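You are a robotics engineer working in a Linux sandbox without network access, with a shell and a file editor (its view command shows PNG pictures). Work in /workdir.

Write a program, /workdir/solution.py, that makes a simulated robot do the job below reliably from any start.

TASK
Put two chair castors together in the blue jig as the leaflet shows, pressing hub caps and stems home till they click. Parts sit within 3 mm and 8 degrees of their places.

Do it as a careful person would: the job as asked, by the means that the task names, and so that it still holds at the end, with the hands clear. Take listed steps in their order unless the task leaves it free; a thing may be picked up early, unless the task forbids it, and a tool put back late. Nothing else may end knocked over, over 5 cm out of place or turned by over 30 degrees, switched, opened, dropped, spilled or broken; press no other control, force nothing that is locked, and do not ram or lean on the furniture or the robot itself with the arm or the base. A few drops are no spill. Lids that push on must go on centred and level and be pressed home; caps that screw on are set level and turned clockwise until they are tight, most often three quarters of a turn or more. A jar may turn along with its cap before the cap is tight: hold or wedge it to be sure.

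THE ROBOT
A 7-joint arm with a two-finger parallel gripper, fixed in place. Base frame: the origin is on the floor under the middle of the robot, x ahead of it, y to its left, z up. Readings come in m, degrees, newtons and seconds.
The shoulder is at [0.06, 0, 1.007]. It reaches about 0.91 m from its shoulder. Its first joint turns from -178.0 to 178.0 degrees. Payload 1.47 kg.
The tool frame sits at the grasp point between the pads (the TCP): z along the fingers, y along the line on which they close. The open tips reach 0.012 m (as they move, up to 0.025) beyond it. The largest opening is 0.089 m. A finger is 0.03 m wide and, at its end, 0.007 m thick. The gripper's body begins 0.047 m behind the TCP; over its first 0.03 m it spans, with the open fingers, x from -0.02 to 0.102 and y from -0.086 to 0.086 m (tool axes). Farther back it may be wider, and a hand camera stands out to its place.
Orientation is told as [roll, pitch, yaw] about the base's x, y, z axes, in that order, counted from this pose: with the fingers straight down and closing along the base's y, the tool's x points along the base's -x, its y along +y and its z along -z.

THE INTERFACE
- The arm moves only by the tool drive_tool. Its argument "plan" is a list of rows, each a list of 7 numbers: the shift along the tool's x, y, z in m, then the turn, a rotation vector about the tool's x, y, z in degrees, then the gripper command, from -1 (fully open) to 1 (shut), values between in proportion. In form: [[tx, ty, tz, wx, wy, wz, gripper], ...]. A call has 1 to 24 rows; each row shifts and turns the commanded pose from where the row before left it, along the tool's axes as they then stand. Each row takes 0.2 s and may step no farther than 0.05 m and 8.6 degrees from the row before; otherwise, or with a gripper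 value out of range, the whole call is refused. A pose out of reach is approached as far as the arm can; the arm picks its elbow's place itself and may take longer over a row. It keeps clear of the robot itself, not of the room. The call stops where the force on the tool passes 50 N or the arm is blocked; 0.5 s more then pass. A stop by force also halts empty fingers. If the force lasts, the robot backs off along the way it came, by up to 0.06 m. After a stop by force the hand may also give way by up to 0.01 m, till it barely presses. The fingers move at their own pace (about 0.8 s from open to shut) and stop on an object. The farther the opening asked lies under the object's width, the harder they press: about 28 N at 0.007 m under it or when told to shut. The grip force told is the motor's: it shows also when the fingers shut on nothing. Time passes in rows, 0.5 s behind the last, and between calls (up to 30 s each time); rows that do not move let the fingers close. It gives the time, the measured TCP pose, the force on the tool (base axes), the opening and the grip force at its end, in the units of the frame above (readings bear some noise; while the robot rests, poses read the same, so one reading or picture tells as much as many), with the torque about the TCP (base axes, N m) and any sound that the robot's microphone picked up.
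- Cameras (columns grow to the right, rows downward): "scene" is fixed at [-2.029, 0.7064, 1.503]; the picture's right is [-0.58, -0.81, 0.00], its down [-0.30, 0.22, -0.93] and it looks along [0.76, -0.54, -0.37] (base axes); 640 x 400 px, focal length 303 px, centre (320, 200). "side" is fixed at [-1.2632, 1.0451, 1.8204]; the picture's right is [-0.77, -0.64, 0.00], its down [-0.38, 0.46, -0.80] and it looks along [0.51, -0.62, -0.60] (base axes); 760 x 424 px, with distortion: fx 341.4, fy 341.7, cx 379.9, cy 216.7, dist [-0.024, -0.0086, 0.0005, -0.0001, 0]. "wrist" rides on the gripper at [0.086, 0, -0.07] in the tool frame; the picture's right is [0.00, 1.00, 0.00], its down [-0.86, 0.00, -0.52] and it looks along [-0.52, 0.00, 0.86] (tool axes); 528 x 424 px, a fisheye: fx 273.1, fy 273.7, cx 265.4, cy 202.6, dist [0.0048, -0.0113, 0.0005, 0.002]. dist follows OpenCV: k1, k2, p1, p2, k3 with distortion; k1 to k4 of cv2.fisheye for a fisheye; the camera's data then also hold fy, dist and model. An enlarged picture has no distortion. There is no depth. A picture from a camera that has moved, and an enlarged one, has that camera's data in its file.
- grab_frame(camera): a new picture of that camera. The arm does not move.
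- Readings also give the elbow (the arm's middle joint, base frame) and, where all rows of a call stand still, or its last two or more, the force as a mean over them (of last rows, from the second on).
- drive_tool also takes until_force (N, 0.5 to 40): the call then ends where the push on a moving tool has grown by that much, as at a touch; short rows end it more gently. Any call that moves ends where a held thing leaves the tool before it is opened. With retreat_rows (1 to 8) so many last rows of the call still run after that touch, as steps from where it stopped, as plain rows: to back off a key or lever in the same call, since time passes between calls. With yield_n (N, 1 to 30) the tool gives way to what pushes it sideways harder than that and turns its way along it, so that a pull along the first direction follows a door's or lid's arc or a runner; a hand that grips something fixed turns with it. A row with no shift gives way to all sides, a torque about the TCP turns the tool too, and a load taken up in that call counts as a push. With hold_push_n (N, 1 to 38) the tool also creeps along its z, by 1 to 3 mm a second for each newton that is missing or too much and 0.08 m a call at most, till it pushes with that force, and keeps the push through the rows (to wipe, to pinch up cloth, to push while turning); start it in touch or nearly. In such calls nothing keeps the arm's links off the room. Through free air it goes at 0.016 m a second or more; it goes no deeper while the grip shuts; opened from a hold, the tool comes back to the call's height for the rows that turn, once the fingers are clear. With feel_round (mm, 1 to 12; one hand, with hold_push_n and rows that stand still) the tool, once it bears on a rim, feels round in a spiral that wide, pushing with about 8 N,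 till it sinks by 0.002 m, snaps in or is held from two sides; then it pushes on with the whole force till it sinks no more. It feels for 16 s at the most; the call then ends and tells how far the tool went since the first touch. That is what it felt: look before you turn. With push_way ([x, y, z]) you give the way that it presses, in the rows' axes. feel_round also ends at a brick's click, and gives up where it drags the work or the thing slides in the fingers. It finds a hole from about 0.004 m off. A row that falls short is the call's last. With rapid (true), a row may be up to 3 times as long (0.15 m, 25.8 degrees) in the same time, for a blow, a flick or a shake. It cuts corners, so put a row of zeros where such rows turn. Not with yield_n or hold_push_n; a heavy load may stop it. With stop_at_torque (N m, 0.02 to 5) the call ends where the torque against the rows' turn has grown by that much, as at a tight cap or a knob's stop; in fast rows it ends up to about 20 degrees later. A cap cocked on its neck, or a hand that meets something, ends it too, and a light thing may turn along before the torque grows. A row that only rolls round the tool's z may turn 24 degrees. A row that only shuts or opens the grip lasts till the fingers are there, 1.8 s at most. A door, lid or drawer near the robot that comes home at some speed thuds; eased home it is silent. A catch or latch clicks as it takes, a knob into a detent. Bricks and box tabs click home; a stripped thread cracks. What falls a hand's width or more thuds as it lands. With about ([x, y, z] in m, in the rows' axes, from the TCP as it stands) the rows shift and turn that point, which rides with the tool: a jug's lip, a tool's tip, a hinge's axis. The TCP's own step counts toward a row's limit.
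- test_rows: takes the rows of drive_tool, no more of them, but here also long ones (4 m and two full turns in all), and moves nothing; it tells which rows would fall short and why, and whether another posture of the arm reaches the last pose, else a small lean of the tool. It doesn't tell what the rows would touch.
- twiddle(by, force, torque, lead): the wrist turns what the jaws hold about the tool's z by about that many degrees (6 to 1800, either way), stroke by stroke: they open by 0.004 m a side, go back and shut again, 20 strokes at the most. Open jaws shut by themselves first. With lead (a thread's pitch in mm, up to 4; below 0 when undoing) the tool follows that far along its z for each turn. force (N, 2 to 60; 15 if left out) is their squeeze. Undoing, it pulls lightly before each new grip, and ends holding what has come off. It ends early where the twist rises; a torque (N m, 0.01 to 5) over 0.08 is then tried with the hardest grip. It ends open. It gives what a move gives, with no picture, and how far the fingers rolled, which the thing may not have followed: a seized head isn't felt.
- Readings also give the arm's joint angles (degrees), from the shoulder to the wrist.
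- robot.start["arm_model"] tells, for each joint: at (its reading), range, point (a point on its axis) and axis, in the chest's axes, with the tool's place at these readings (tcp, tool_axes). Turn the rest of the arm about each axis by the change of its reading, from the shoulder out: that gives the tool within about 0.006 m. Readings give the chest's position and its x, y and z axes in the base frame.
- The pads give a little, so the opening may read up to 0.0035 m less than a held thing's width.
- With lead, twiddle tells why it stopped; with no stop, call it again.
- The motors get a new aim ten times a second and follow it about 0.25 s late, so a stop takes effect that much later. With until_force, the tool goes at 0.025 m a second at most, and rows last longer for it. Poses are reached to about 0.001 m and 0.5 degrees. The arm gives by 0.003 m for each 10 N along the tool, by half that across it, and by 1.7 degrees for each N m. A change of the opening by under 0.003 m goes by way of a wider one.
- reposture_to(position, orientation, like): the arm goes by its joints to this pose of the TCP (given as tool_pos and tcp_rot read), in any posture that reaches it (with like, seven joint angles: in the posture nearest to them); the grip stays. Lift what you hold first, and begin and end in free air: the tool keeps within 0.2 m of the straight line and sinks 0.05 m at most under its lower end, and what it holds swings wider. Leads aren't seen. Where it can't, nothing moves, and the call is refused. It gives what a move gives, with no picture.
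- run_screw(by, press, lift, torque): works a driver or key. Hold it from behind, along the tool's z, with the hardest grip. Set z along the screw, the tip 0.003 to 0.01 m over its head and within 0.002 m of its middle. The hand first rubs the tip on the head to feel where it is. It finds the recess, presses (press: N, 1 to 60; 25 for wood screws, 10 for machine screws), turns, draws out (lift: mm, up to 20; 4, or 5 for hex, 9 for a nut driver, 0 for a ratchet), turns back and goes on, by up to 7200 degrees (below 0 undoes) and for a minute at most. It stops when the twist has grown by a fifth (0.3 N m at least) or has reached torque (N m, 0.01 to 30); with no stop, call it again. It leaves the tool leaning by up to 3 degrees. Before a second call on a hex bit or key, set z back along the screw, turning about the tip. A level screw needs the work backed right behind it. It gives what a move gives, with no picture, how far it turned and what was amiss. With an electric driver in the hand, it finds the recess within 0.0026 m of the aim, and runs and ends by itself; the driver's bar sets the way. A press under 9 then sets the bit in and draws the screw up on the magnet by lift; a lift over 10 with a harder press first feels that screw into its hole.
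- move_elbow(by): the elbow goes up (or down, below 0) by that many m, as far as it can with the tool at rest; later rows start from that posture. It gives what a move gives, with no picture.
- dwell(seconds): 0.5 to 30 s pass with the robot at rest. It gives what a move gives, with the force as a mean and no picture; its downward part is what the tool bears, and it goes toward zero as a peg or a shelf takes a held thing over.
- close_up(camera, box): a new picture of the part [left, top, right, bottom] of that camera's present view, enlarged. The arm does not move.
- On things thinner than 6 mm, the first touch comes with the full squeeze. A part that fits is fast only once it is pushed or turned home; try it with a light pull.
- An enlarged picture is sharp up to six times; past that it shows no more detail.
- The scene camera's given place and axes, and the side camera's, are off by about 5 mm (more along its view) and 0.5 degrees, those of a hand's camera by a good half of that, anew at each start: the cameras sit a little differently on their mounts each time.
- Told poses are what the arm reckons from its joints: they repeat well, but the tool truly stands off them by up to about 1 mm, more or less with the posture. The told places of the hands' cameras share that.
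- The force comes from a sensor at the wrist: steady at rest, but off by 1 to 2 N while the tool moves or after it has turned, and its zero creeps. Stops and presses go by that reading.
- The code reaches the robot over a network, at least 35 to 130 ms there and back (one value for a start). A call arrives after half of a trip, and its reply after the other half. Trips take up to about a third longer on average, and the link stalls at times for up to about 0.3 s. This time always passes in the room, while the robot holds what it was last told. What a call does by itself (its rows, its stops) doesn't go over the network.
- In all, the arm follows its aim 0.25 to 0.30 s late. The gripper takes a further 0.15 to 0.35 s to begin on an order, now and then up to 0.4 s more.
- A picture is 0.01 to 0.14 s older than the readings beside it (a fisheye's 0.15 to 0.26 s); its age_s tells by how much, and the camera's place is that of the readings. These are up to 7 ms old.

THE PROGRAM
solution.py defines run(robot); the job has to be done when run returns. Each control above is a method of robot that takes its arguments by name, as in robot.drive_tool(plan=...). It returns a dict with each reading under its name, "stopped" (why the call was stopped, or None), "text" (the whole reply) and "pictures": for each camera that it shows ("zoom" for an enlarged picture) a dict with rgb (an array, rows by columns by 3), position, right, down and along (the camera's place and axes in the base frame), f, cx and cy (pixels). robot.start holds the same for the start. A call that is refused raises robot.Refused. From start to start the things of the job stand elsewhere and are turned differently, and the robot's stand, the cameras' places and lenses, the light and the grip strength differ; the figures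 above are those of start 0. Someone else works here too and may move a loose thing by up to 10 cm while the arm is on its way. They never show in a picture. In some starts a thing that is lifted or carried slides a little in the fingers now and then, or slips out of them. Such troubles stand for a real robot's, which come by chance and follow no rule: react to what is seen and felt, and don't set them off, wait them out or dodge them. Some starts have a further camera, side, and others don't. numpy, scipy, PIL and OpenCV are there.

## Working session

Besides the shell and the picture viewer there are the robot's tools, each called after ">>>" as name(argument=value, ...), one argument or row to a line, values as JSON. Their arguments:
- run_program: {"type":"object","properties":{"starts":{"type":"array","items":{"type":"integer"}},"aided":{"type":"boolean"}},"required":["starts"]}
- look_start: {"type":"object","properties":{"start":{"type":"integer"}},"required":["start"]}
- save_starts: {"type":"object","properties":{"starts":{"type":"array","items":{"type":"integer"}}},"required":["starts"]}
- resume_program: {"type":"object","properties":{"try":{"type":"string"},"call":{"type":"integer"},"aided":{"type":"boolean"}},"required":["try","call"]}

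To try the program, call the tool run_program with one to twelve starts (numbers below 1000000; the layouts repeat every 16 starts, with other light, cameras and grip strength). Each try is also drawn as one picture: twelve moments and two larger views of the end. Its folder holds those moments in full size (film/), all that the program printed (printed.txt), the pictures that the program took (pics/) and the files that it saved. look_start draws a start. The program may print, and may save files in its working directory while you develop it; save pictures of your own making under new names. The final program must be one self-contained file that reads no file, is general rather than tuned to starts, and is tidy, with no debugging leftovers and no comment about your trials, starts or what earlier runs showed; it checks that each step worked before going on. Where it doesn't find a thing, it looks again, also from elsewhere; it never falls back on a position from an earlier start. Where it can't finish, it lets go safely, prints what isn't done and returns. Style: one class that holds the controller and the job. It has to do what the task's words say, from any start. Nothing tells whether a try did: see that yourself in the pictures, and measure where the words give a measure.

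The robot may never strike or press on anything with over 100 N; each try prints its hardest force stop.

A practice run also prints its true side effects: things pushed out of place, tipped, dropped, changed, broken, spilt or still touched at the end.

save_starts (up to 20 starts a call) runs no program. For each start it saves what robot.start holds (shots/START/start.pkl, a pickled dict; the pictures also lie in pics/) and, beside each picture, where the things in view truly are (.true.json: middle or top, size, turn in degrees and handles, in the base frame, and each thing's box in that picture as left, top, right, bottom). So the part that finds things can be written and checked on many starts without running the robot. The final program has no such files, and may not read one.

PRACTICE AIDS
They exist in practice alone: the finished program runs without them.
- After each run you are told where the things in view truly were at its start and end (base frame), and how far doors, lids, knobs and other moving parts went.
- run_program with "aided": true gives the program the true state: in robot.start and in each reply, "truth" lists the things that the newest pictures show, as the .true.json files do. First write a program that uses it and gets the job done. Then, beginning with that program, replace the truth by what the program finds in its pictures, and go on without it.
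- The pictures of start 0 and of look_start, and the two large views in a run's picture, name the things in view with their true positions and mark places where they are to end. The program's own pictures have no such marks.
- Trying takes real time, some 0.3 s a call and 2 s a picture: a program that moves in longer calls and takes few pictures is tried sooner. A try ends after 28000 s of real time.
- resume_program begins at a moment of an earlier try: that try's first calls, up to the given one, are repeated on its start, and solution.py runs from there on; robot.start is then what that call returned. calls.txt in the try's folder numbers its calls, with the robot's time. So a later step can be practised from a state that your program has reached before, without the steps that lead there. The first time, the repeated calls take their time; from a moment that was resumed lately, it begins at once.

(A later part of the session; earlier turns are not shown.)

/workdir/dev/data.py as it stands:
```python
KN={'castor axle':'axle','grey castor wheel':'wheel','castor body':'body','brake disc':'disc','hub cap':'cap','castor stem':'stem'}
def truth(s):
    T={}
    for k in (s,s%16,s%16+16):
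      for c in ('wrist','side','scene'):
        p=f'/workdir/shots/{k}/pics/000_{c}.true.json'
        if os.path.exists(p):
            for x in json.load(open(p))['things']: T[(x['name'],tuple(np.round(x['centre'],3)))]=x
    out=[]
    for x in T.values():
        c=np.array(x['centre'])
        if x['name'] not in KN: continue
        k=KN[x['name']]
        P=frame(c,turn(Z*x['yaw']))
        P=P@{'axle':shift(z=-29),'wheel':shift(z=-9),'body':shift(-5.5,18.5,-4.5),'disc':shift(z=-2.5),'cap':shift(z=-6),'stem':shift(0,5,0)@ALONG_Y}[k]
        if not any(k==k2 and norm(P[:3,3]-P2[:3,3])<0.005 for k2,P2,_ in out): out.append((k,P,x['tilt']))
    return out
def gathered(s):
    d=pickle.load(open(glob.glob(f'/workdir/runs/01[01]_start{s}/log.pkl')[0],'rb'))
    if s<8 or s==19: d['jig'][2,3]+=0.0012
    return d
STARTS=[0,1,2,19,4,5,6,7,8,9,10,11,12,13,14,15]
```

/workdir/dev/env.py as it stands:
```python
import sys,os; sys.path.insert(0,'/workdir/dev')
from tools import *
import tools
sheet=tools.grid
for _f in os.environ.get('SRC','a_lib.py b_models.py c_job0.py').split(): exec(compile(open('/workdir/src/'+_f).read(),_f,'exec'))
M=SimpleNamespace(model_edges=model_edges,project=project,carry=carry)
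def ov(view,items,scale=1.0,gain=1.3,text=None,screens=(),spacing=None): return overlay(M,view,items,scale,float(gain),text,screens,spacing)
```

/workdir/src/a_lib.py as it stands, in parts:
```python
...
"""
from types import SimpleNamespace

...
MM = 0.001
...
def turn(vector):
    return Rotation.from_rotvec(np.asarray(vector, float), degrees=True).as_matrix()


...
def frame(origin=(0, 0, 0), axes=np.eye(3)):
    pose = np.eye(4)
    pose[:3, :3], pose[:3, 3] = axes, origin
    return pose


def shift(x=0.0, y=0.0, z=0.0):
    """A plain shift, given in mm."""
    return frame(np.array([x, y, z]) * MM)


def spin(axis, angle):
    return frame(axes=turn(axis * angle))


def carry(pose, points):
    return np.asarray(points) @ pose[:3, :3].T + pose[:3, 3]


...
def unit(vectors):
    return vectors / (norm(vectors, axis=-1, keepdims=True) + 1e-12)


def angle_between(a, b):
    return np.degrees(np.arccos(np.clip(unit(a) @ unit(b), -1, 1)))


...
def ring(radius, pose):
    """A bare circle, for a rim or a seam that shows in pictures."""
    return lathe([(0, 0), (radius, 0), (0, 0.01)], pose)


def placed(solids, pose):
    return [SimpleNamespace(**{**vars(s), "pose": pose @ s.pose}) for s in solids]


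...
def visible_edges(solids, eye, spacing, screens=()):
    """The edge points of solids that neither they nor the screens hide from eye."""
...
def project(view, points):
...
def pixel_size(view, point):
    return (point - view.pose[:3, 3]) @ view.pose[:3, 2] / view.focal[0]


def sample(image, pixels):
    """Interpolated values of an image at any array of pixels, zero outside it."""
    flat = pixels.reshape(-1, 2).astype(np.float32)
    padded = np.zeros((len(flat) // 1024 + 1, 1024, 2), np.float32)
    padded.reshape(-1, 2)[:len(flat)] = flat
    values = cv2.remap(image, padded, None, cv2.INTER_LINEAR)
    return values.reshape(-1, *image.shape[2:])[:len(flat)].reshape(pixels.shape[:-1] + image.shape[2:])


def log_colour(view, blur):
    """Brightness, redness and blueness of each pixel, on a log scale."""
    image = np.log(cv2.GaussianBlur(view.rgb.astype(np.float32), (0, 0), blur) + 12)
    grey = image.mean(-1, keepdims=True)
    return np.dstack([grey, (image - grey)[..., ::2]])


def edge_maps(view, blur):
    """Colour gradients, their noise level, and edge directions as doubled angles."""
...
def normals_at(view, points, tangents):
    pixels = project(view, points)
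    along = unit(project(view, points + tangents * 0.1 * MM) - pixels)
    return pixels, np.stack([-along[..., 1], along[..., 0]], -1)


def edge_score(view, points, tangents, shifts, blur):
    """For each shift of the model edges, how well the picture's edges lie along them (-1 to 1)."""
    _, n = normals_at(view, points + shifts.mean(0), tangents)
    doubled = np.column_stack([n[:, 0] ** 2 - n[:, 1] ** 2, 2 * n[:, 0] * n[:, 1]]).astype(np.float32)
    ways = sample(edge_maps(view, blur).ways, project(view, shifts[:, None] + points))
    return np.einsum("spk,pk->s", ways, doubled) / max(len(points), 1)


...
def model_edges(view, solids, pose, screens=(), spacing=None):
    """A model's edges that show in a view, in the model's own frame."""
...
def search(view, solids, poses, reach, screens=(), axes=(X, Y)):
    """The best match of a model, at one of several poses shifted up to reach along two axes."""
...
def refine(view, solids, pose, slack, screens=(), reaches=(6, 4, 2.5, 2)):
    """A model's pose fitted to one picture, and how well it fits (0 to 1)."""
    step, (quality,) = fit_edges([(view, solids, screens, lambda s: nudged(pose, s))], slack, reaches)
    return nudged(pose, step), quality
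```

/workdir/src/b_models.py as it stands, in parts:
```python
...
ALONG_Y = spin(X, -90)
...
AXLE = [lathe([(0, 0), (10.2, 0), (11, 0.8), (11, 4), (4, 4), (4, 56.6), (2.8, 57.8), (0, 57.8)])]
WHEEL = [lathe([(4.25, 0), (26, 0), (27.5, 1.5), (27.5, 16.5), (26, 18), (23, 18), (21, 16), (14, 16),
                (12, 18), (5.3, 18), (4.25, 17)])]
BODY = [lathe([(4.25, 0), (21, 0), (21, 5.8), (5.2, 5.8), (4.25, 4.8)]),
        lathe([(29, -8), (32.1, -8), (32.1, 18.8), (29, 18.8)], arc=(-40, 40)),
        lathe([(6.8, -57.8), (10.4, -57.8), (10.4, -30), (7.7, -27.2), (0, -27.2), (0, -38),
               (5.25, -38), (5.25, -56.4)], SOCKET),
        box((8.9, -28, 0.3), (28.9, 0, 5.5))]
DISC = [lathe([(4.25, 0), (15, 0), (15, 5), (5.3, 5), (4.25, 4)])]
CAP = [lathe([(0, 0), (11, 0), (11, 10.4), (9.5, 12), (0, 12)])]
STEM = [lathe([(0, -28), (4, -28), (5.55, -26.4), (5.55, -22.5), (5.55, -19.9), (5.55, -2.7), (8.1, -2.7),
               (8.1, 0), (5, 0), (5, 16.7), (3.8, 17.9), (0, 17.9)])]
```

View /tmp/a.png

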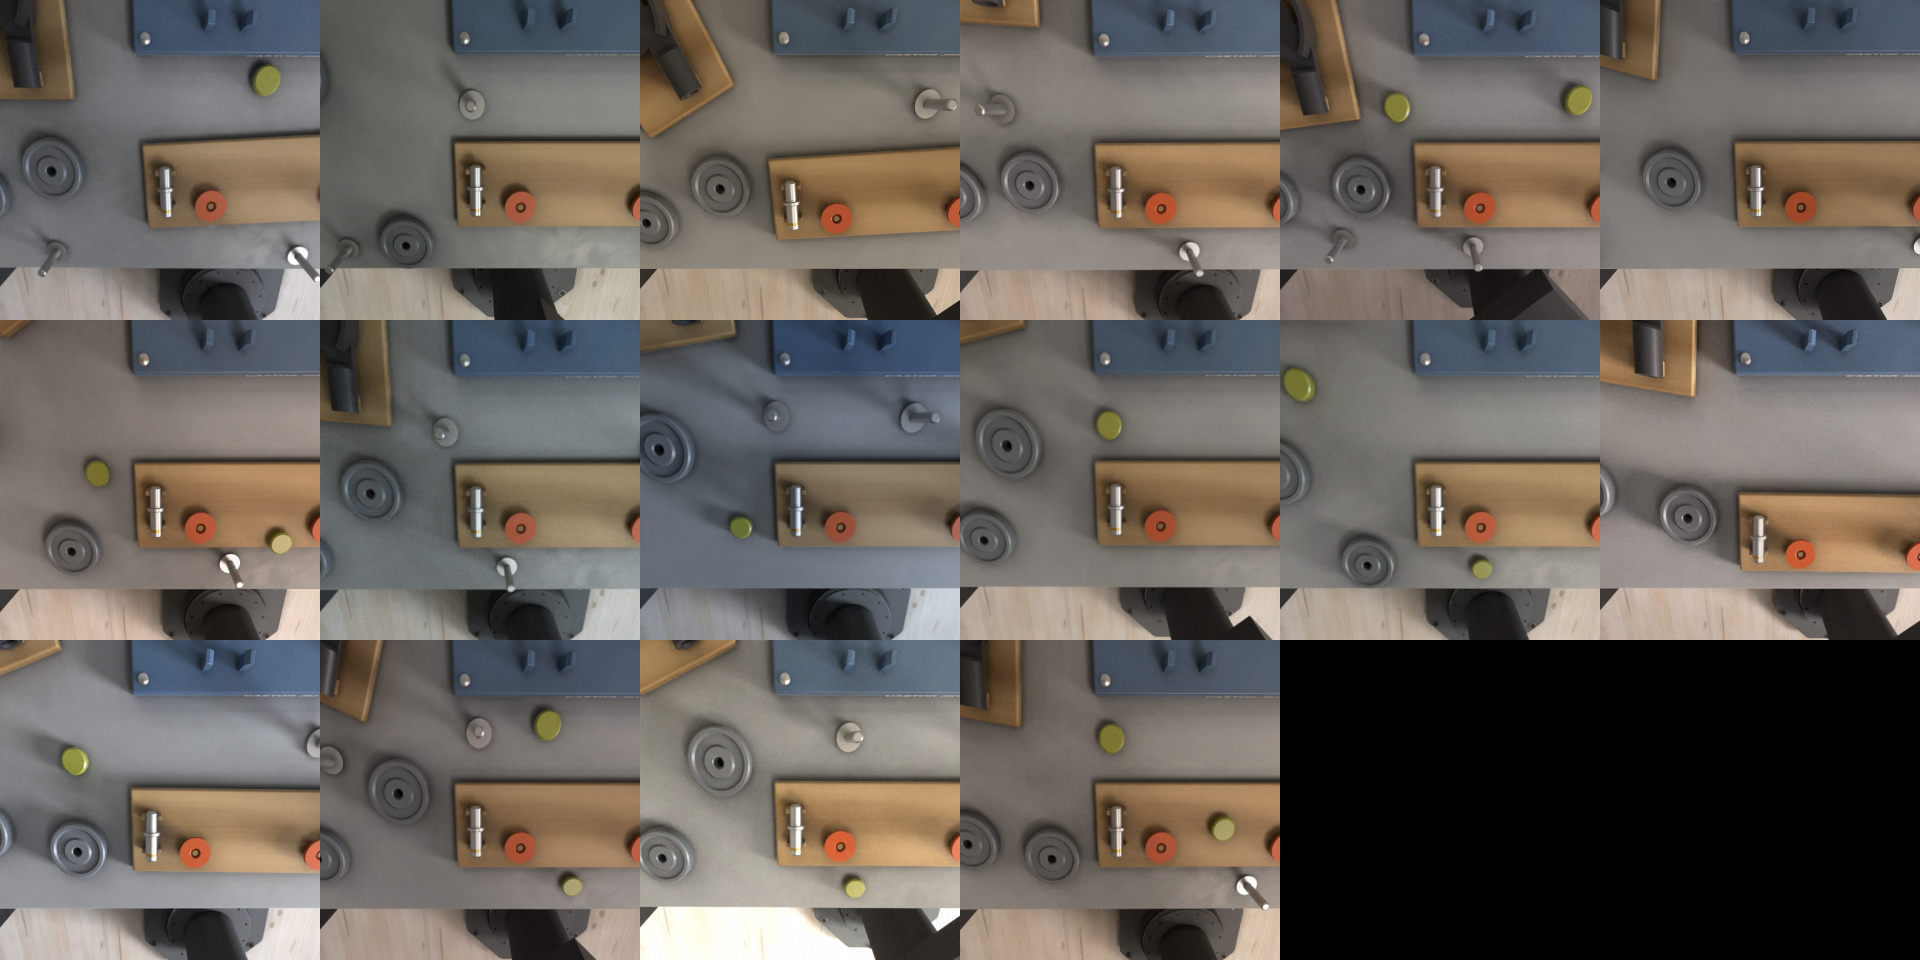

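```bash
cd /workdir; cat > src/b_spot.py <<'E'


def all_round(pose, step):
    return [spin(Z, yaw) @ pose for yaw in range(0, 360, step)]


# For each kind of part: its solids; its middle; a point that shows its colour; that colour as
# brightness, redness and blueness against the hand's grey, and how far each may be off; the
# poses in which to look for it, counted from the table.
KINDS = {name: SimpleNamespace(name=name, solids=solids, middle=np.array(middle) * MM,
                               probe=np.array(probe) * MM, tint=np.array(tint), spread=np.array(spread), lies=lies)
         for name, solids, middle, probe, tint, spread, lies in (
    ("axle", AXLE, (0, 0, 20), (0, 0, 4), (0, 0, 0), (2, 0.17, 0.17), [frame()]),
    ("wheel", WHEEL, (0, 0, 9), (17, 0, 16), (-0.3, 0, 0), (1, 0.17, 0.17), [frame()]),
    ("body", BODY, (5, -15, 5), (-13, 0, 6), (-1.2, 0, 0), (0.85, 0.2, 0.2), all_round(shift(z=22.5), 8)),
    ("disc", DISC, (0, 0, 2.5), (10, 0, 5), (-0.3, 0.6, -0.5), (1, 0.3, 0.35), [shift(z=20)]),
    ("cap", CAP, (0, 0, 6), (0, 0, 9), (-0.2, 0.15, -0.42), (1, 0.17, 0.3), [frame()]),
    ("stem", STEM, (0, 0, -5), (0, 0, -10), (0, 0, 0), (2, 0.2, 0.2), all_round(shift(z=28) @ ALONG_Y, 10)))}


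def on_level(view, pixels, height):
    """Where the rays through pixels of an enlarged picture meet a level plane."""
    rays = np.concatenate([(pixels - view.centre) / view.focal, np.ones_like(pixels[..., :1])], -1)
    rays = rays @ view.pose[:3, :3].T
    return view.pose[:3, 3] + rays * (height - view.pose[2, 3]) / np.minimum(rays[..., 2:], -0.2)


def spot(view, kind, table, grey):
    """Poses at which an enlarged picture may show a part of this kind, with their edge scores."""
    size = pixel_size(view, on_level(view, view.centre, table))
    pace = max(2, round(1.8 * MM / size))
    blur = round(0.55 * pace, 1)
    pixels = np.mgrid[:view.rgb.shape[1]:pace, :view.rgb.shape[0]:pace].reshape(2, -1).T.astype(float)
    colour = sample(log_colour(view, 2.0), pixels) - grey
    edginess = sample(cv2.GaussianBlur(norm(edge_maps(view, blur).ways, axis=-1), (0, 0), 7 * MM / size), pixels)
    pixels = pixels[(np.abs(colour - kind.tint) < kind.spread).all(1) & (edginess > 0.1)]
    cells = (pixels * size // 0.07) @ [1, 100]
    found = []
    for cell in np.unique(cells):
        for lie in kind.lies:
            probe = carry(lie, kind.probe)
            origins = on_level(view, pixels[cells == cell], table + probe[2]) - probe
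            pose = frame(origins.mean(0)) @ lie
            points, tangents = visible_edges(kind.solids, carry(inv(pose), view.pose[:3, 3]), 3 * MM)
            scores = edge_score(view, carry(lie, points), tangents @ lie[:3, :3].T, origins, blur)
            while scores.max() > 0.15:
                best = origins[scores.argmax()]
                found.append((scores.max(), frame(best) @ lie))
                scores[norm(origins - best, axis=1) < 0.015] = 0
    peaks = []
    for score, pose in sorted(found, key=lambda f: -f[0]):
        if all(norm(carry(pose, kind.middle) - carry(other, kind.middle)) > 0.02 for _, other in peaks):
            peaks.append((score, pose))
    return peaks
E
cat > /tmp/s.py <<'E'
import os; os.environ['SRC']='a_lib.py b_models.py b_spot.py'
exec(open('/workdir/dev/env.py').read()); exec(open('/workdir/dev/data.py').read())
res=[]
for s in eval(sys.argv[1]):
    d=gathered(s); T=truth(s); table=d['jig'][2,3]-0.016; tt={k:0 for k in KINDS}
    for ti,(P,v,w) in enumerate(d['tiles']):
        grey=np.median(log_colour(w,1)[-30:,200:330].reshape(-1,3),0)
        for k,kind in KINDS.items():
            t=time.time(); pk=spot(v,kind,table,grey); tt[k]+=time.time()-t
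            mine=[(i,carry(p,kind.middle)) for i,(kk,p,_) in enumerate(T) if kk==k]
            for sc,pose in pk[:6]:
                p2,q=refine(v,kind.solids,pose,[3,3,3,0,0,4],reaches=(4,2.5,2))
                dd=[norm((carry(p2,kind.middle)-m)[:2]) for i,m in mine]
                res.append((s,ti,k,sc,q,min(dd),mine[int(np.argmin(dd))][0],p2))
    print(s,{k:round(x,1) for k,x in tt.items()},flush=True)
pickle.dump(res,open('/tmp/res%s.pkl'%sys.argv[2],'wb'))
E
(python /tmp/s.py "STARTS[:8]" 0 & python /tmp/s.py "STARTS[8:]" 1; wait)
```

```text
0 {'axle': 1.5, 'wheel': 3.8, 'body': 92.4, 'disc': 0.2, 'cap': 0.4, 'stem': 40.2}
8 {'axle': 1.7, 'wheel': 4.7, 'body': 92.4, 'disc': 0.2, 'cap': 0.5, 'stem': 49.0}
1 {'axle': 1.8, 'wheel': 4.5, 'body': 102.9, 'disc': 0.2, 'cap': 0.5, 'stem': 51.5}
9 {'axle': 1.9, 'wheel': 4.8, 'body': 98.4, 'disc': 0.2, 'cap': 0.5, 'stem': 54.6}
10 {'axle': 1.6, 'wheel': 4.1, 'body': 100.4, 'disc': 0.2, 'cap': 0.5, 'stem': 46.5}
2 {'axle': 1.8, 'wheel': 4.6, 'body': 123.3, 'disc': 0.2, 'cap': 0.5, 'stem': 52.6}
Still running in the background as job /tmp/bash_jobs.1000/9e22da1f65bb (pid 2849).
```

```bash
kill -- -$(cat /tmp/bash_jobs.1000/9e22da1f65bb/pid); cd /workdir; python - <<'E'
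s=open('src/a_lib.py').read()
s=s.replace('''    ways = sample(edge_maps(view, blur).ways, project(view, shifts[:, None] + points))
    return np.einsum("spk,pk->s", ways, doubled) / max(len(points), 1)
''','''    x, y, z = (np.add.outer(np.float32(shifts @ axis), np.float32((points - view.pose[:3, 3]) @ axis))
               for axis in view.pose[:3, :3].T * np.r_[view.focal, 1][:, None])
    pixels = np.dstack([x / z + np.float32(view.centre[0]), y / z + np.float32(view.centre[1])])
    return sample(edge_maps(view, blur).ways, pixels).reshape(len(shifts), -1) @ doubled.ravel() / max(len(points), 1)
''')
s=s.replace('''    flat = pixels.reshape(-1, 2).astype(np.float32)
''','''    flat = pixels.reshape(-1, 2)
''')
open('src/a_lib.py','w').write(s)
s=open('src/b_spot.py').read()
i=s.index('def spot(')
s=s[:i]+'''def spot(view, kind, table, grey):
    """Poses at which an enlarged picture may show a part of this kind, with their edge scores."""
    size = pixel_size(view, on_level(view, view.centre, table))
    pace = max(2, round(1.8 * MM / size))
    blur = round(0.55 * pace, 1)
    colour = log_colour(view, 2.0) - grey
    tinted = (np.abs(colour - kind.tint) < kind.spread).all(-1)
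    edginess = cv2.GaussianBlur(norm(edge_maps(view, blur).ways, axis=-1), (0, 0), 7 * MM / size)
    pixels = np.argwhere((tinted & (edginess > kind.edginess))[::pace, ::pace])[:, ::-1] * pace * 1.0
    cells = (pixels * size // 0.07) @ [1, 100]
    found = []
    for cell in np.unique(cells):
        for lie in kind.lies:
            probe = carry(lie, kind.probe)
            spots = on_level(view, pixels[cells == cell], table + probe[2])
            eye = carry(inv(frame(spots.mean(0) - probe) @ lie), view.pose[:3, 3])
            points, tangents = visible_edges(kind.solids, eye, 3 * MM)
            for yaw in range(0, 360, kind.yaw_step):
                pose = spin(Z, yaw) @ lie
                edges = carry(pose, points), tangents @ pose[:3, :3].T
                origins = spots - carry(pose, kind.probe)
                rough = edge_score(view, *(e[::len(e) // 24 + 1] for e in edges), origins, blur)
                origins = origins[np.argsort(-rough)[:40]]
                scores = edge_score(view, *edges, origins, blur)
                while scores.max() > 0.15:
                    best = origins[scores.argmax()]
                    found.append((scores.max(), frame(best) @ pose))
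                    scores[norm(origins - best, axis=1) < 0.015] = 0
    peaks = []
    for score, pose in sorted(found, key=lambda f: -f[0]):
        if all(norm(carry(pose, kind.middle) - carry(other, kind.middle)) > 0.02 for _, other in peaks):
            peaks.append((score, pose))
    return peaks
'''
i=s.index('def all_round'); j=s.index('def on_level')
s=s[:i]+'''def kind(name, solids, middle, probe, tint, spread, edginess, lies, yaw_step=360):
    return SimpleNamespace(name=name, solids=solids, middle=np.array(middle) * MM, probe=np.array(probe) * MM,
                           tint=np.array(tint), spread=np.array(spread), edginess=edginess, lies=lies, yaw_step=yaw_step)
KINDS = {k.name: k for k in (
    kind("axle", AXLE, (0, 0, 20), (0, 0, 4), (0, 0, 0), (2, 0.17, 0.17), 0.1, [frame()]),
    kind("wheel", WHEEL, (0, 0, 9), (17, 0, 16), (-0.3, 0, 0), (1, 0.17, 0.17), 0.2, [frame()]),
    kind("body", BODY, (5, -15, 5), (13, -8, 6), (-1.5, 0, 0), (1.1, 0.2, 0.2), 0.1, [shift(z=22.5)], 10),
    kind("disc", DISC, (0, 0, 2.5), (10, 0, 5), (-0.3, 0.6, -0.5), (1, 0.3, 0.35), 0.1, [shift(z=20)]),
    kind("cap", CAP, (0, 0, 6), (0, 0, 9), (-0.2, 0.15, -0.42), (1, 0.17, 0.3), 0.1, [frame()]),
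    kind("stem", STEM, (0, 0, -5), (0, 0, -10), (0, 0, 0), (2, 0.2, 0.2), 0.35, [shift(z=28) @ ALONG_Y], 12))}


'''+s[j:]
open('src/b_spot.py','w').write(s)
E
(timeout 560 python /tmp/s.py "STARTS[:8]" 0 & timeout 560 python /tmp/s.py "STARTS[8:]" 1; wait)
```

```text
0 {'axle': 0.9, 'wheel': 0.9, 'body': 4.2, 'disc': 0.2, 'cap': 0.4, 'stem': 3.0}
8 {'axle': 0.9, 'wheel': 0.9, 'body': 4.2, 'disc': 0.3, 'cap': 0.4, 'stem': 3.2}
1 {'axle': 0.8, 'wheel': 0.9, 'body': 4.2, 'disc': 0.2, 'cap': 0.3, 'stem': 3.0}
9 {'axle': 0.8, 'wheel': 0.9, 'body': 4.2, 'disc': 0.2, 'cap': 0.4, 'stem': 3.3}
10 {'axle': 0.8, 'wheel': 0.8, 'body': 4.2, 'disc': 0.2, 'cap': 0.3, 'stem': 2.9}
2 {'axle': 0.8, 'wheel': 0.9, 'body': 4.7, 'disc': 0.2, 'cap': 0.4, 'stem': 3.2}
11 {'axle': 0.8, 'wheel': 0.9, 'body': 4.5, 'disc': 0.2, 'cap': 0.3, 'stem': 3.0}
19 {'axle': 0.8, 'wheel': 0.9, 'body': 4.8, 'disc': 0.2, 'cap': 0.3, 'stem': 2.9}
12 {'axle': 0.7, 'wheel': 0.8, 'body': 4.2, 'disc': 0.2, 'cap': 0.3, 'stem': 3.0}
4 {'axle': 0.8, 'wheel': 0.8, 'body': 5.5, 'disc': 0.2, 'cap': 0.4, 'stem': 3.0}
13 {'axle': 0.8, 'wheel': 0.9, 'body': 4.0, 'disc': 0.2, 'cap': 0.4, 'stem': 3.2}
5 {'axle': 0.8, 'wheel': 0.9, 'body': 4.2, 'disc': 0.2, 'cap': 0.4, 'stem': 3.1}
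14 {'axle': 0.8, 'wheel': 0.8, 'body': 3.3, 'disc': 0.2, 'cap': 0.3, 'stem': 2.9}
6 {'axle': 0.8, 'wheel': 0.8, 'body': 3.9, 'disc': 0.2, 'cap': 0.3, 'stem': 3.1}
15 {'axle': 0.8, 'wheel': 0.8, 'body': 4.4, 'disc': 0.2, 'cap': 0.4, 'stem': 2.9}
7 {'axle': 0.7, 'wheel': 0.8, 'body': 4.5, 'disc': 0.2, 'cap': 0.3, 'stem': 2.7}
```

```bash
cd /workdir; cat > /tmp/r.py <<'E'
import pickle,numpy as np
np.set_printoptions(precision=2,suppress=True,linewidth=200)
R=pickle.load(open('/tmp/res0.pkl','rb'))+pickle.load(open('/tmp/res1.pkl','rb'))
for k in ('axle','wheel','body','disc','cap','stem'):
    best={}
    F=[]
    for s,ti,kk,sc,q,d,i,p in R:
        if kk!=k: continue
        if d<0.007:
            if (s,i) not in best or sc+q>sum(best[s,i][:2]): best[s,i]=(sc,q,d*1000)
        else: F.append((round(float(sc),2),round(float(q),2),s,ti,round(d*1000)))
    B=np.array(list(best.values()))
    print(k,len(best),'score',np.percentile(B[:,0],[0,10,50,100]),'q',np.percentile(B[:,1],[0,10,50,100]),'err',np.percentile(B[:,2],[50,90,100]), 'min sum %.2f'%(B[:,0]+B[:,1]).min())
    print('   false',len(F),sorted(F,key=lambda f:-f[0]-f[1])[:8])
E
python /tmp/r.py
```

```text
axle 32 score [0.48 0.59 0.73 0.89] q [0.66 0.78 0.86 0.97] err [0.9  1.58 1.8 ] min sum 1.14
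   false 695 [(0.65, 0.62, 5, 6, 82), (0.62, 0.64, 1, 6, 220), (0.59, 0.59, 13, 6, 217), (0.64, 0.53, 9, 6, 76), (0.58, 0.58, 10, 6, 105), (0.53, 0.62, 13, 7, 66), (0.6, 0.5, 6, 6, 49), (0.53, 0.55, 0, 6, 116)]
wheel 64 score [0.53 0.62 0.72 0.83] q [0.64 0.7  0.79 0.87] err [0.77 1.33 2.14] min sum 1.18
   false 475 [(0.52, 0.39, 2, 1, 131), (0.49, 0.4, 2, 2, 129), (0.55, 0.3, 6, 4, 144), (0.51, 0.33, 19, 4, 154), (0.5, 0.33, 5, 2, 159), (0.49, 0.33, 6, 2, 145), (0.51, 0.31, 8, 4, 173), (0.49, 0.33, 12, 4, 153)]
body 32 score [0.49 0.55 0.63 0.77] q [0.6  0.64 0.79 0.9 ] err [0.97 1.35 1.85] min sum 1.16
   false 699 [(0.53, 0.51, 12, 3, 10), (0.52, 0.51, 2, 1, 27), (0.49, 0.5, 13, 2, 21), (0.55, 0.43, 5, 2, 20), (0.46, 0.52, 6, 2, 25), (0.54, 0.42, 5, 0, 126), (0.55, 0.41, 5, 6, 170), (0.55, 0.41, 8, 0, 112)]
disc 32 score [0.84 0.87 0.9  0.94] q [0.76 0.78 0.82 0.89] err [0.63 1.03 1.49] min sum 1.63
   false 131 [(0.45, 0.42, 5, 4, 312), (0.43, 0.42, 11, 4, 319), (0.44, 0.39, 4, 4, 310), (0.4, 0.4, 2, 5, 308), (0.38, 0.41, 6, 5, 304), (0.46, 0.33, 12, 4, 316), (0.4, 0.38, 5, 5, 305), (0.41, 0.36, 13, 5, 306)]
cap 32 score [0.67 0.81 0.86 0.91] q [0.42 0.64 0.82 0.93] err [0.8  2.11 5.1 ] min sum 1.11
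   false 671 [(0.5, 0.64, 1, 3, 299), (0.5, 0.54, 1, 3, 273), (0.44, 0.48, 2, 6, 85), (0.35, 0.57, 11, 3, 263), (0.44, 0.47, 2, 2, 279), (0.43, 0.45, 4, 3, 218), (0.4, 0.47, 4, 3, 239), (0.37, 0.5, 11, 3, 259)]
stem 22 score [0.33 0.35 0.4  0.46] q [0.26 0.31 0.72 0.84] err [0.78 5.89 6.38] min sum 0.71
   false 746 [(0.56, 0.38, 19, 4, 199), (0.31, 0.62, 13, 0, 320), (0.31, 0.61, 8, 0, 319), (0.42, 0.5, 8, 7, 123), (0.32, 0.6, 12, 0, 319), (0.46, 0.45, 9, 7, 10), (0.28, 0.63, 14, 0, 319), (0.49, 0.42, 14, 4, 204)]
```

```bash
cd /workdir; cat > /tmp/s2.py <<'E'
import os; os.environ['SRC']='a_lib.py b_models.py b_spot.py'
exec(open('/workdir/dev/env.py').read()); exec(open('/workdir/dev/data.py').read())
R=pickle.load(open('/tmp/res0.pkl','rb'))+pickle.load(open('/tmp/res1.pkl','rb'))
ims=[]
def crop(v,solids,p,mid,txt,r=45):
    px=project(v,mid).astype(int); v2=SimpleNamespace(**vars(v)); v2.rgb=np.pad(v.rgb,((r,r),(r,r),(0,0)))[px[1]:px[1]+2*r,px[0]:px[0]+2*r]; v2.centre=v.centre-px+r
    return ov(v2,[(solids,p)],3,1.3,txt,spacing=2*MM)
for s in (0,5,8,9):
    d=gathered(s)
    for k,p,_ in truth(s):
        if k=='stem':
            v=min((t[1] for t in d['tiles']),key=lambda v:norm(project(v,p[:3,3])-264))
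            p2,q=refine(v,STEM,p,[3,3,3,0,0,4],reaches=(4,2.5,2))
            pts,tg=model_edges(v,STEM,p2,spacing=3*MM)
            sc=[edge_score(v,carry(p2,pts),tg@p2[:3,:3].T,np.zeros((1,3)),b)[0] for b in (1.0,1.6)]
            ims.append(crop(v,STEM,p2,carry(p,[0,0,-.005]),'%.2f %.2f q%.2f'%(*sc,q)))
F=sorted([r for r in R if r[2]=='axle' and r[5]>0.007],key=lambda r:-r[3]-r[4])[:4]+sorted([r for r in R if r[2]=='cap' and r[5]>0.007],key=lambda r:-r[3]-r[4])[:2]+sorted([r for r in R if r[2]=='stem' and r[5]>0.007],key=lambda r:-r[3]-r[4])[:4]
for s,ti,k,sc,q,dd,i,p in F:
    ims.append(crop(gathered(s)['tiles'][ti][1],KINDS[k].solids,p,carry(p,KINDS[k].middle),'F %s %.2f %.2f'%(k,sc,q)))
sheet(ims,6)
E
python /tmp/s2.py
```

```text
(no output)
```

View /tmp/a.png

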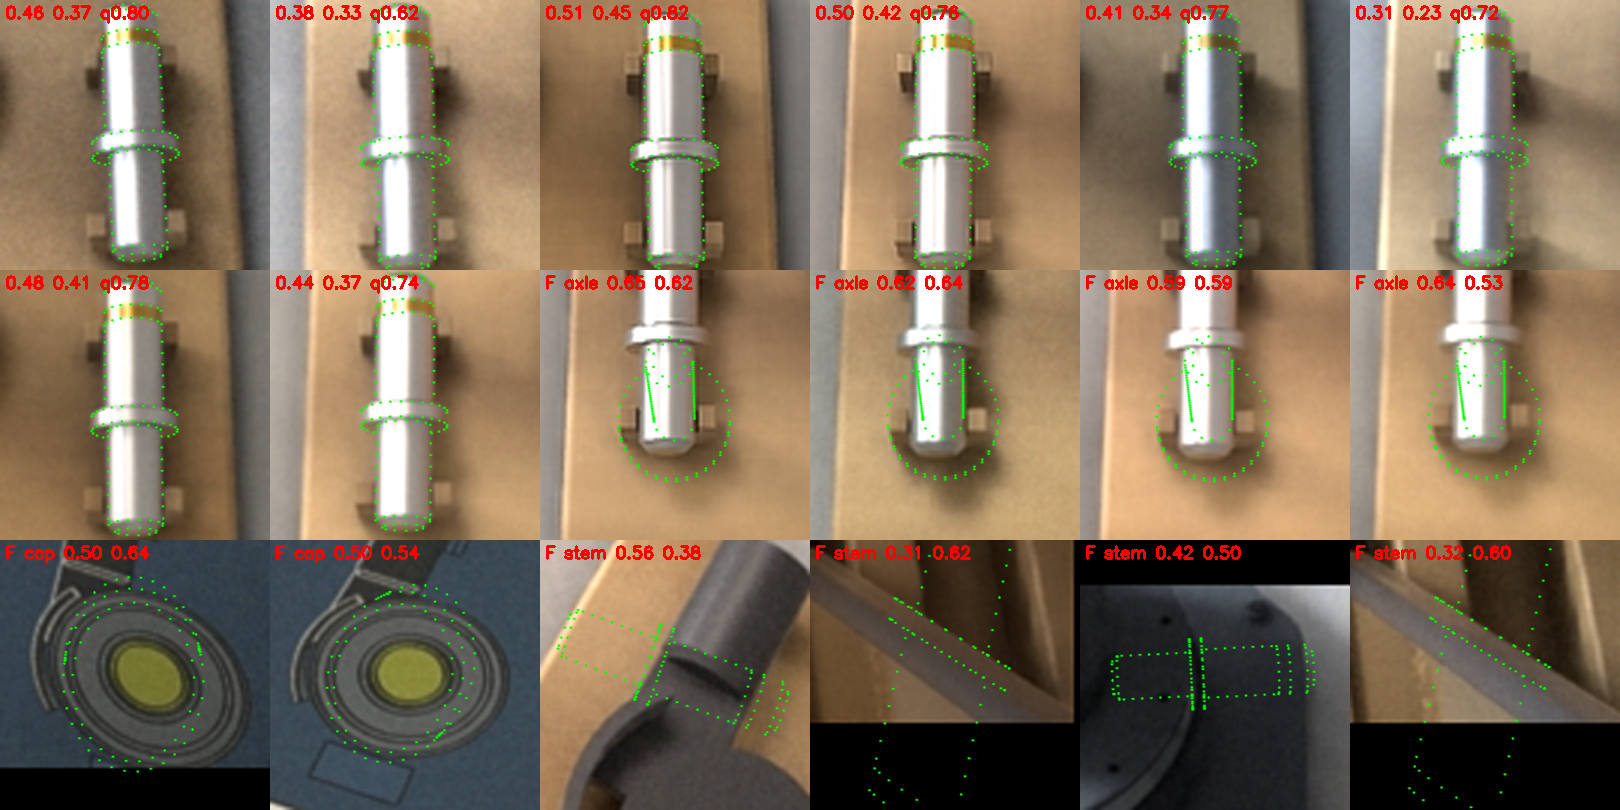

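```bash
cd /workdir; python - <<'E'
s=open('src/a_lib.py').read()
s=s.replace('''    _, n = normals_at(view, points + shifts.mean(0), tangents)
    doubled = np.column_stack([n[:, 0] ** 2 - n[:, 1] ** 2, 2 * n[:, 0] * n[:, 1]]).astype(np.float32)
''','''    middle = points + shifts.mean(0)
    dx, dy = (project(view, middle + tangents * 0.1 * MM) - project(view, middle)).T
    lengths = np.hypot(dx, dy) + 1e-9
    doubled = np.float32([dy ** 2 - dx ** 2, -2 * dx * dy] / lengths / (lengths.sum() + 1e-9)).T
''')
s=s.replace(" @ doubled.ravel() / max(len(points), 1)"," @ doubled.ravel()")
open('src/a_lib.py','w').write(s)
s=open('src/b_spot.py').read()
s=s.replace('''    return peaks
''','''    sightings = []
    for _, pose in peaks[:8]:
        about = frame(carry(pose, kind.middle))
        yaws = [0] if kind.yaw_step == 360 else [-5, 0, 5, 175, 180, 185]
        pose = search(view, kind.solids, [about @ spin(Z, yaw) @ inv(about) @ pose for yaw in yaws], 3 * MM)
        pose, quality = refine(view, kind.solids, pose, [2, 2, 3, 0, 0, 3], reaches=(3, 2, 2))
        sightings.append((likeness(view, kind, pose), quality, pose))
    return sightings


def likeness(view, kind, pose):
    points, tangents = visible_edges(kind.solids, carry(inv(pose), view.pose[:3, 3]), 1.5 * MM)
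    return edge_score(view, carry(pose, points), tangents @ pose[:3, :3].T, np.zeros((1, 3)), 1.0)[0]
''')
open('src/b_spot.py','w').write(s)
s=open('/tmp/s.py').read()
s=s.replace('''            for sc,pose in pk[:6]:
                p2,q=refine(v,kind.solids,pose,[3,3,3,0,0,4],reaches=(4,2.5,2))
''','''            for sc,q,p2 in pk:
                if not -0.29<carry(inv(d['jig']),p2[:3,3])[1]<0.12: continue
''').replace("carry(p,kind.middle)) for","carry(p,np.zeros(3))) for").replace("carry(p2,kind.middle)-m","p2[:3,3]-m")
open('/tmp/s.py','w').write(s)
E
(timeout 560 python /tmp/s.py "STARTS[:8]" 0 & timeout 560 python /tmp/s.py "STARTS[8:]" 1; wait) | tail -2; python /tmp/r.py
```

```text
15 {'axle': 1.1, 'wheel': 1.1, 'body': 6.4, 'disc': 0.2, 'cap': 0.5, 'stem': 3.0}
7 {'axle': 1.1, 'wheel': 1.0, 'body': 6.4, 'disc': 0.2, 'cap': 0.5, 'stem': 2.8}
axle 32 score [0.58 0.71 0.78 0.86] q [0.67 0.77 0.87 0.97] err [0.93 1.59 1.77] min sum 1.25
   false 876 [(0.52, 0.6, 5, 6, 82), (0.48, 0.58, 13, 6, 217), (0.48, 0.56, 1, 6, 219), (0.51, 0.53, 9, 6, 76), (0.43, 0.57, 10, 6, 106), (0.35, 0.61, 5, 7, 166), (0.39, 0.57, 9, 7, 166), (0.48, 0.48, 15, 6, 74)]
wheel 64 score [0.58 0.67 0.76 0.85] q [0.64 0.7  0.79 0.87] err [0.76 1.34 2.14] min sum 1.23
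   false 530 [(0.49, 0.36, 2, 1, 130), (0.47, 0.37, 2, 2, 130), (0.48, 0.32, 6, 4, 145), (0.44, 0.36, 8, 1, 8), (0.49, 0.31, 8, 4, 171), (0.48, 0.31, 12, 4, 153), (0.44, 0.33, 5, 2, 159), (0.45, 0.32, 13, 1, 140)]
body 32 score [0.69 0.73 0.77 0.83] q [0.73 0.77 0.81 0.89] err [0.7  1.19 1.42] min sum 1.46
   false 796 [(0.55, 0.48, 6, 1, 140), (0.56, 0.42, 2, 4, 149), (0.55, 0.43, 5, 0, 158), (0.54, 0.43, 2, 0, 127), (0.56, 0.41, 5, 5, 276), (0.55, 0.42, 9, 0, 220), (0.56, 0.4, 12, 6, 203), (0.55, 0.41, 12, 0, 210)]
disc 32 score [0.84 0.86 0.89 0.93] q [0.76 0.78 0.82 0.89] err [0.64 1.07 1.46] min sum 1.63
   false 134 [(0.38, 0.45, 6, 5, 304), (0.4, 0.41, 2, 5, 306), (0.45, 0.36, 5, 4, 312), (0.38, 0.43, 9, 5, 303), (0.39, 0.42, 10, 5, 303), (0.4, 0.4, 5, 5, 303), (0.44, 0.35, 10, 4, 310), (0.36, 0.42, 4, 5, 302)]
cap 32 score [0.64 0.77 0.86 0.93] q [0.51 0.71 0.83 0.95] err [0.81 2.38 5.16] min sum 1.18
   false 892 [(0.36, 0.52, 15, 7, 64), (0.42, 0.45, 2, 2, 279), (0.31, 0.55, 2, 4, 43), (0.39, 0.47, 5, 6, 226), (0.43, 0.41, 2, 7, 230), (0.37, 0.46, 1, 2, 239), (0.45, 0.38, 5, 2, 188), (0.39, 0.43, 4, 3, 238)]
stem 30 score [0.38 0.46 0.51 0.6 ] q [0.6  0.64 0.72 0.83] err [0.67 1.24 1.53] min sum 1.00
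   false 945 [(0.34, 0.64, 13, 0, 318), (0.43, 0.51, 13, 5, 247), (0.41, 0.53, 13, 7, 93), (0.34, 0.59, 12, 0, 319), (0.41, 0.48, 2, 5, 224), (0.35, 0.53, 8, 7, 126), (0.34, 0.53, 10, 7, 111), (0.31, 0.52, 12, 0, 167)]
```

```bash
cd /workdir; cat > /tmp/s2.py <<'E'
import os; os.environ['SRC']='a_lib.py b_models.py b_spot.py'
exec(open('/workdir/dev/env.py').read()); exec(open('/workdir/dev/data.py').read())
R=pickle.load(open('/tmp/res0.pkl','rb'))+pickle.load(open('/tmp/res1.pkl','rb'))
A=[];B=[]
for s in STARTS:
    d=gathered(s)
    for i,(k,p,_) in enumerate(truth(s)):
        if k!='stem': continue
        near=[(round(r[3],2),round(r[4],2),round(r[5]*1000),round(angle_between(r[7][:3,2],p[:3,2]))) for r in R if r[0]==s and r[2]=='stem' and r[6]==i and r[5]<0.03]
        if not any(n[2]<3 and n[3]<5 for n in near): print(s,i,near)
    for r in R:
        if r[0]==s and r[2]=='stem' and r[3]+r[4]>0.75:
            v=d['tiles'][r[1]][1]; c=log_colour(v,1.0); p=r[7]
            a=np.radians(np.array([-50,-25,0,25,50]))
            up=unit((v.pose[:3,3]-p[:3,3])-p[:3,2]*((v.pose[:3,3]-p[:3,3])@p[:3,2])); side=np.cross(up,p[:3,2])
            def band(z): return sample(c,project(v,carry(p,Z*z*MM)+5.5*MM*(np.cos(a)[:,None]*up+np.sin(a)[:,None]*side))).mean(0)
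            f=band(-21.2)-(band(-25)+band(-16))/2
            (A if r[5]<0.003 else B).append(f)
print(np.percentile(A,[0,10,50,100],axis=0).T,len(A)); print(np.percentile(B,[0,1,10,50,100],axis=0).T,len(B))
E
python /tmp/s2.py
```

```text
0 11 [(np.float32(0.31), np.float64(0.26), 16, 85), (np.float32(0.24), np.float64(0.38), 15, 95)]
8 11 [(np.float32(0.36), np.float64(0.29), 12, 92), (np.float32(0.28), np.float64(0.31), 15, 99)]
[[-0.3  -0.27 -0.22 -0.17]
 [ 0.15  0.16  0.19  0.27]
 [-0.39 -0.35 -0.28 -0.21]] 30
[[-0.39 -0.34 -0.22 -0.02  0.84]
 [-0.09 -0.09 -0.04 -0.    0.07]
 [-0.09 -0.07 -0.01  0.    0.11]] 53
```

```bash
cd /workdir; cat > src/b_spot.py <<'E'


def make_kind(name, solids, middle, probes, tint, spread, lies, yaw_step=360):
    """A kind of part. Its probes are points that show its tint: brightness, redness and blueness
    against the hand's grey, each within a spread. Its lies are poses on the table to look for."""
    return SimpleNamespace(name=name, solids=solids, middle=np.array(middle) * MM, probes=np.array(probes) * MM,
                           tint=np.array(tint), spread=np.array(spread), lies=lies, yaw_step=yaw_step)


KINDS = {kind.name: kind for kind in (
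    make_kind("axle", AXLE, (0, 0, 20), [(0, 0, 4), (8, 0, 4), (-8, 0, 4), (0, 8, 4), (0, -8, 4)],
              (0, 0, 0), (2, 0.17, 0.17), [frame()]),
    make_kind("wheel", WHEEL, (0, 0, 9), [(17, 0, 16), (-17, 0, 16), (0, 17, 16), (0, -17, 16)],
              (-0.3, 0, 0), (1, 0.17, 0.17), [frame()]),
    make_kind("body", BODY, (5, -15, 5), [(13, -8, 6), (-13, 0, 6), (0, 13, 6), (19, -25, 6), (19, -45, 14)],
              (-1.5, 0, 0), (1.25, 0.2, 0.2), [shift(z=22.5)], 10),
    make_kind("disc", DISC, (0, 0, 2.5), [(10, 0, 5), (-10, 0, 5), (0, 10, 5), (0, -10, 5)],
              (-0.3, 0.6, -0.5), (1, 0.3, 0.35), [shift(z=20)]),
    make_kind("cap", CAP, (0, 0, 6), [(0, 0, 9), (5, 0, 9), (-5, 0, 9), (0, 5, 9), (0, -5, 9)],
              (-0.2, 0.15, -0.42), (1, 0.17, 0.3), [frame()]),
    make_kind("stem", STEM, (0, 0, -5), [(0, 0, -5), (0, 0, -15), (0, 0, 5), (0, 0, 13)],
              (0, 0, 0), (2, 0.2, 0.2), [shift(z=28) @ ALONG_Y], 10))}


def on_level(view, pixels, height):
    """Where the rays through pixels of an enlarged picture meet a level plane."""
    rays = np.concatenate([(pixels - view.centre) / view.focal, np.ones_like(pixels[..., :1])], -1)
    rays = rays @ view.pose[:3, :3].T
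    return view.pose[:3, 3] + rays * (height - view.pose[2, 3]) / np.minimum(rays[..., 2:], -0.2)


def likeness(view, kind, pose, screens=()):
    """How well a picture shows a part at a pose, from 0 to 1; a stem must show its brass ring."""
    eye = carry(inv(pose), view.pose[:3, 3])
    points, tangents = visible_edges(kind.solids, eye, 1.5 * MM, placed(screens, inv(pose)))
    score = edge_score(view, carry(pose, points), tangents @ pose[:3, :3].T, np.zeros((1, 3)), 1.0)[0]
    if kind.name == "stem":
        round_it = np.array([turn(Z * a) @ unit(eye * [1, 1, 0]) for a in range(-50, 51, 25)]) * 5.5
        bands = carry(pose, (round_it + np.array([-25, -21.2, -16])[:, None, None] * Z) * MM)
        yellow = (sample(log_colour(view, 1.0), project(view, bands)) @ [0, 1, -1]).mean(1)
        score += np.clip(yellow @ [-0.5, 1, -0.5], 0, 0.4) - 0.15
    return score


def spot(view, kind, table, grey):
    """Poses at which an enlarged picture may show a part of this kind, each with its merit."""
    size = pixel_size(view, on_level(view, view.centre, table))
    pace = max(2, round(1.8 * MM / size))
    blur = round(0.55 * pace, 1)
    tinted = np.float32((np.abs(log_colour(view, 2.0) - grey - kind.tint) < kind.spread).all(-1))
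    edgy = cv2.GaussianBlur(norm(edge_maps(view, blur).ways, axis=-1), (0, 0), 7 * MM / size) > 0.1
    pixels = np.argwhere((tinted * edgy)[::pace, ::pace])[:, ::-1] * float(pace)
    cells = (pixels * size // 0.07) @ [1, 100]
    found = []
    for cell, lie in product(np.unique(cells), kind.lies):
        probe = carry(lie, kind.probes[0])
        spots = on_level(view, pixels[cells == cell], table + probe[2])
        eye = carry(inv(frame(spots.mean(0) - probe) @ lie), view.pose[:3, 3])
        points, tangents = visible_edges(kind.solids, eye, 3 * MM)
        for pose in (spin(Z, yaw) @ lie for yaw in range(0, 360, kind.yaw_step)):
            probes = carry(pose, kind.probes)
            origins = spots - probes[0]
            origins = origins[sample(tinted, project(view, origins[:, None] + probes)).min(1) > 0.5]
            if len(origins):
                edges = carry(pose, points), tangents @ pose[:3, :3].T
                rough = edge_score(view, *(e[::len(e) // 24 + 1] for e in edges), origins, blur)
                origins = origins[np.argsort(-rough)[:40]]
                found += [(score, frame(origin) @ pose) for score, origin
                          in zip(edge_score(view, *edges, origins, blur), origins) if score > 0.22]
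    sightings = []
    yaws = [0] if kind.yaw_step == 360 else [-4, 0, 4, 176, 180, 184]
    found.sort(key=lambda f: -f[0])
    while found and len(sightings) < 8:
        pose = found[0][1]
        about = frame(carry(pose, kind.middle))
        found = [f for f in found if norm(carry(f[1], kind.middle) - about[:3, 3]) > 0.015]
        fits = [refine(view, kind.solids, search(view, kind.solids, poses, 5 * MM), [2, 2, 3, 0, 0, 3],
                       reaches=(3, 2, 2))
                for poses in np.array_split([about @ spin(Z, yaw) @ inv(about) @ pose for yaw in yaws], 2) if len(poses)]
        sightings.append(max((((likeness(view, kind, pose) + quality) / 2, pose) for pose, quality in fits),
                             key=lambda s: s[0]))
    return sightings
E
sed -i 's/^from types import SimpleNamespace/from itertools import product\nfrom types import SimpleNamespace/' src/a_lib.py
sed -i 's/for sc,q,p2 in pk:/for sc,p2 in pk:\n                q=sc/' /tmp/s.py
(timeout 560 python /tmp/s.py "STARTS[:8]" 0 & timeout 560 python /tmp/s.py "STARTS[8:]" 1; wait) | tail -2; python /tmp/r.py
```

```text
15 {'axle': 1.3, 'wheel': 1.2, 'body': 6.1, 'disc': 0.3, 'cap': 0.6, 'stem': 7.8}
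7 {'axle': 1.2, 'wheel': 1.0, 'body': 6.6, 'disc': 0.3, 'cap': 0.5, 'stem': 6.8}
axle 32 score [0.62 0.74 0.82 0.91] q [0.62 0.74 0.82 0.91] err [0.93 1.59 1.77] min sum 1.25
   false 579 [(0.56, 0.56, 5, 6, 82), (0.52, 0.52, 1, 6, 219), (0.51, 0.51, 9, 6, 76), (0.5, 0.5, 19, 7, 113), (0.5, 0.5, 10, 6, 106), (0.49, 0.49, 13, 6, 217), (0.49, 0.49, 15, 6, 75), (0.48, 0.48, 0, 5, 285)]
wheel 64 score [0.62 0.69 0.77 0.86] q [0.62 0.69 0.77 0.86] err [0.76 1.34 2.14] min sum 1.23
   false 160 [(0.46, 0.46, 1, 5, 9), (0.45, 0.45, 2, 0, 9), (0.43, 0.43, 2, 1, 130), (0.43, 0.43, 6, 1, 11), (0.43, 0.43, 13, 5, 8), (0.42, 0.42, 0, 4, 10), (0.42, 0.42, 2, 2, 130), (0.41, 0.41, 5, 5, 9)]
body 32 score [0.75 0.76 0.79 0.86] q [0.75 0.76 0.79 0.86] err [0.72 1.2  1.43] min sum 1.49
   false 384 [(0.49, 0.49, 2, 0, 127), (0.47, 0.47, 2, 4, 149), (0.46, 0.46, 2, 0, 153), (0.46, 0.46, 11, 7, 171), (0.46, 0.46, 12, 7, 213), (0.45, 0.45, 5, 7, 159), (0.45, 0.45, 11, 5, 219), (0.45, 0.45, 15, 7, 192)]
disc 32 score [0.81 0.83 0.86 0.88] q [0.81 0.83 0.86 0.88] err [0.64 1.07 1.46] min sum 1.63
   false 134 [(0.41, 0.41, 2, 5, 306), (0.41, 0.41, 5, 4, 312), (0.41, 0.41, 6, 5, 304), (0.41, 0.41, 9, 5, 303), (0.41, 0.41, 10, 5, 303), (0.4, 0.4, 5, 5, 303), (0.4, 0.4, 10, 4, 310), (0.39, 0.39, 4, 4, 310)]
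cap 32 score [0.59 0.77 0.85 0.92] q [0.59 0.77 0.85 0.92] err [0.81 2.38 5.16] min sum 1.18
   false 780 [(0.43, 0.43, 2, 2, 279), (0.43, 0.43, 2, 4, 43), (0.42, 0.42, 5, 2, 188), (0.42, 0.42, 12, 3, 111), (0.41, 0.41, 5, 1, 309), (0.41, 0.41, 5, 3, 200), (0.41, 0.41, 9, 4, 299), (0.41, 0.41, 13, 1, 404)]
stem 32 score [0.65 0.71 0.77 0.84] q [0.65 0.71 0.77 0.84] err [0.72 1.2  1.61] min sum 1.30
   false 926 [(0.43, 0.43, 14, 4, 192), (0.41, 0.41, 4, 3, 254), (0.41, 0.41, 13, 7, 93), (0.41, 0.41, 14, 4, 201), (0.4, 0.4, 2, 0, 135), (0.39, 0.39, 19, 4, 218), (0.38, 0.38, 5, 4, 279), (0.38, 0.38, 13, 5, 195)]
```

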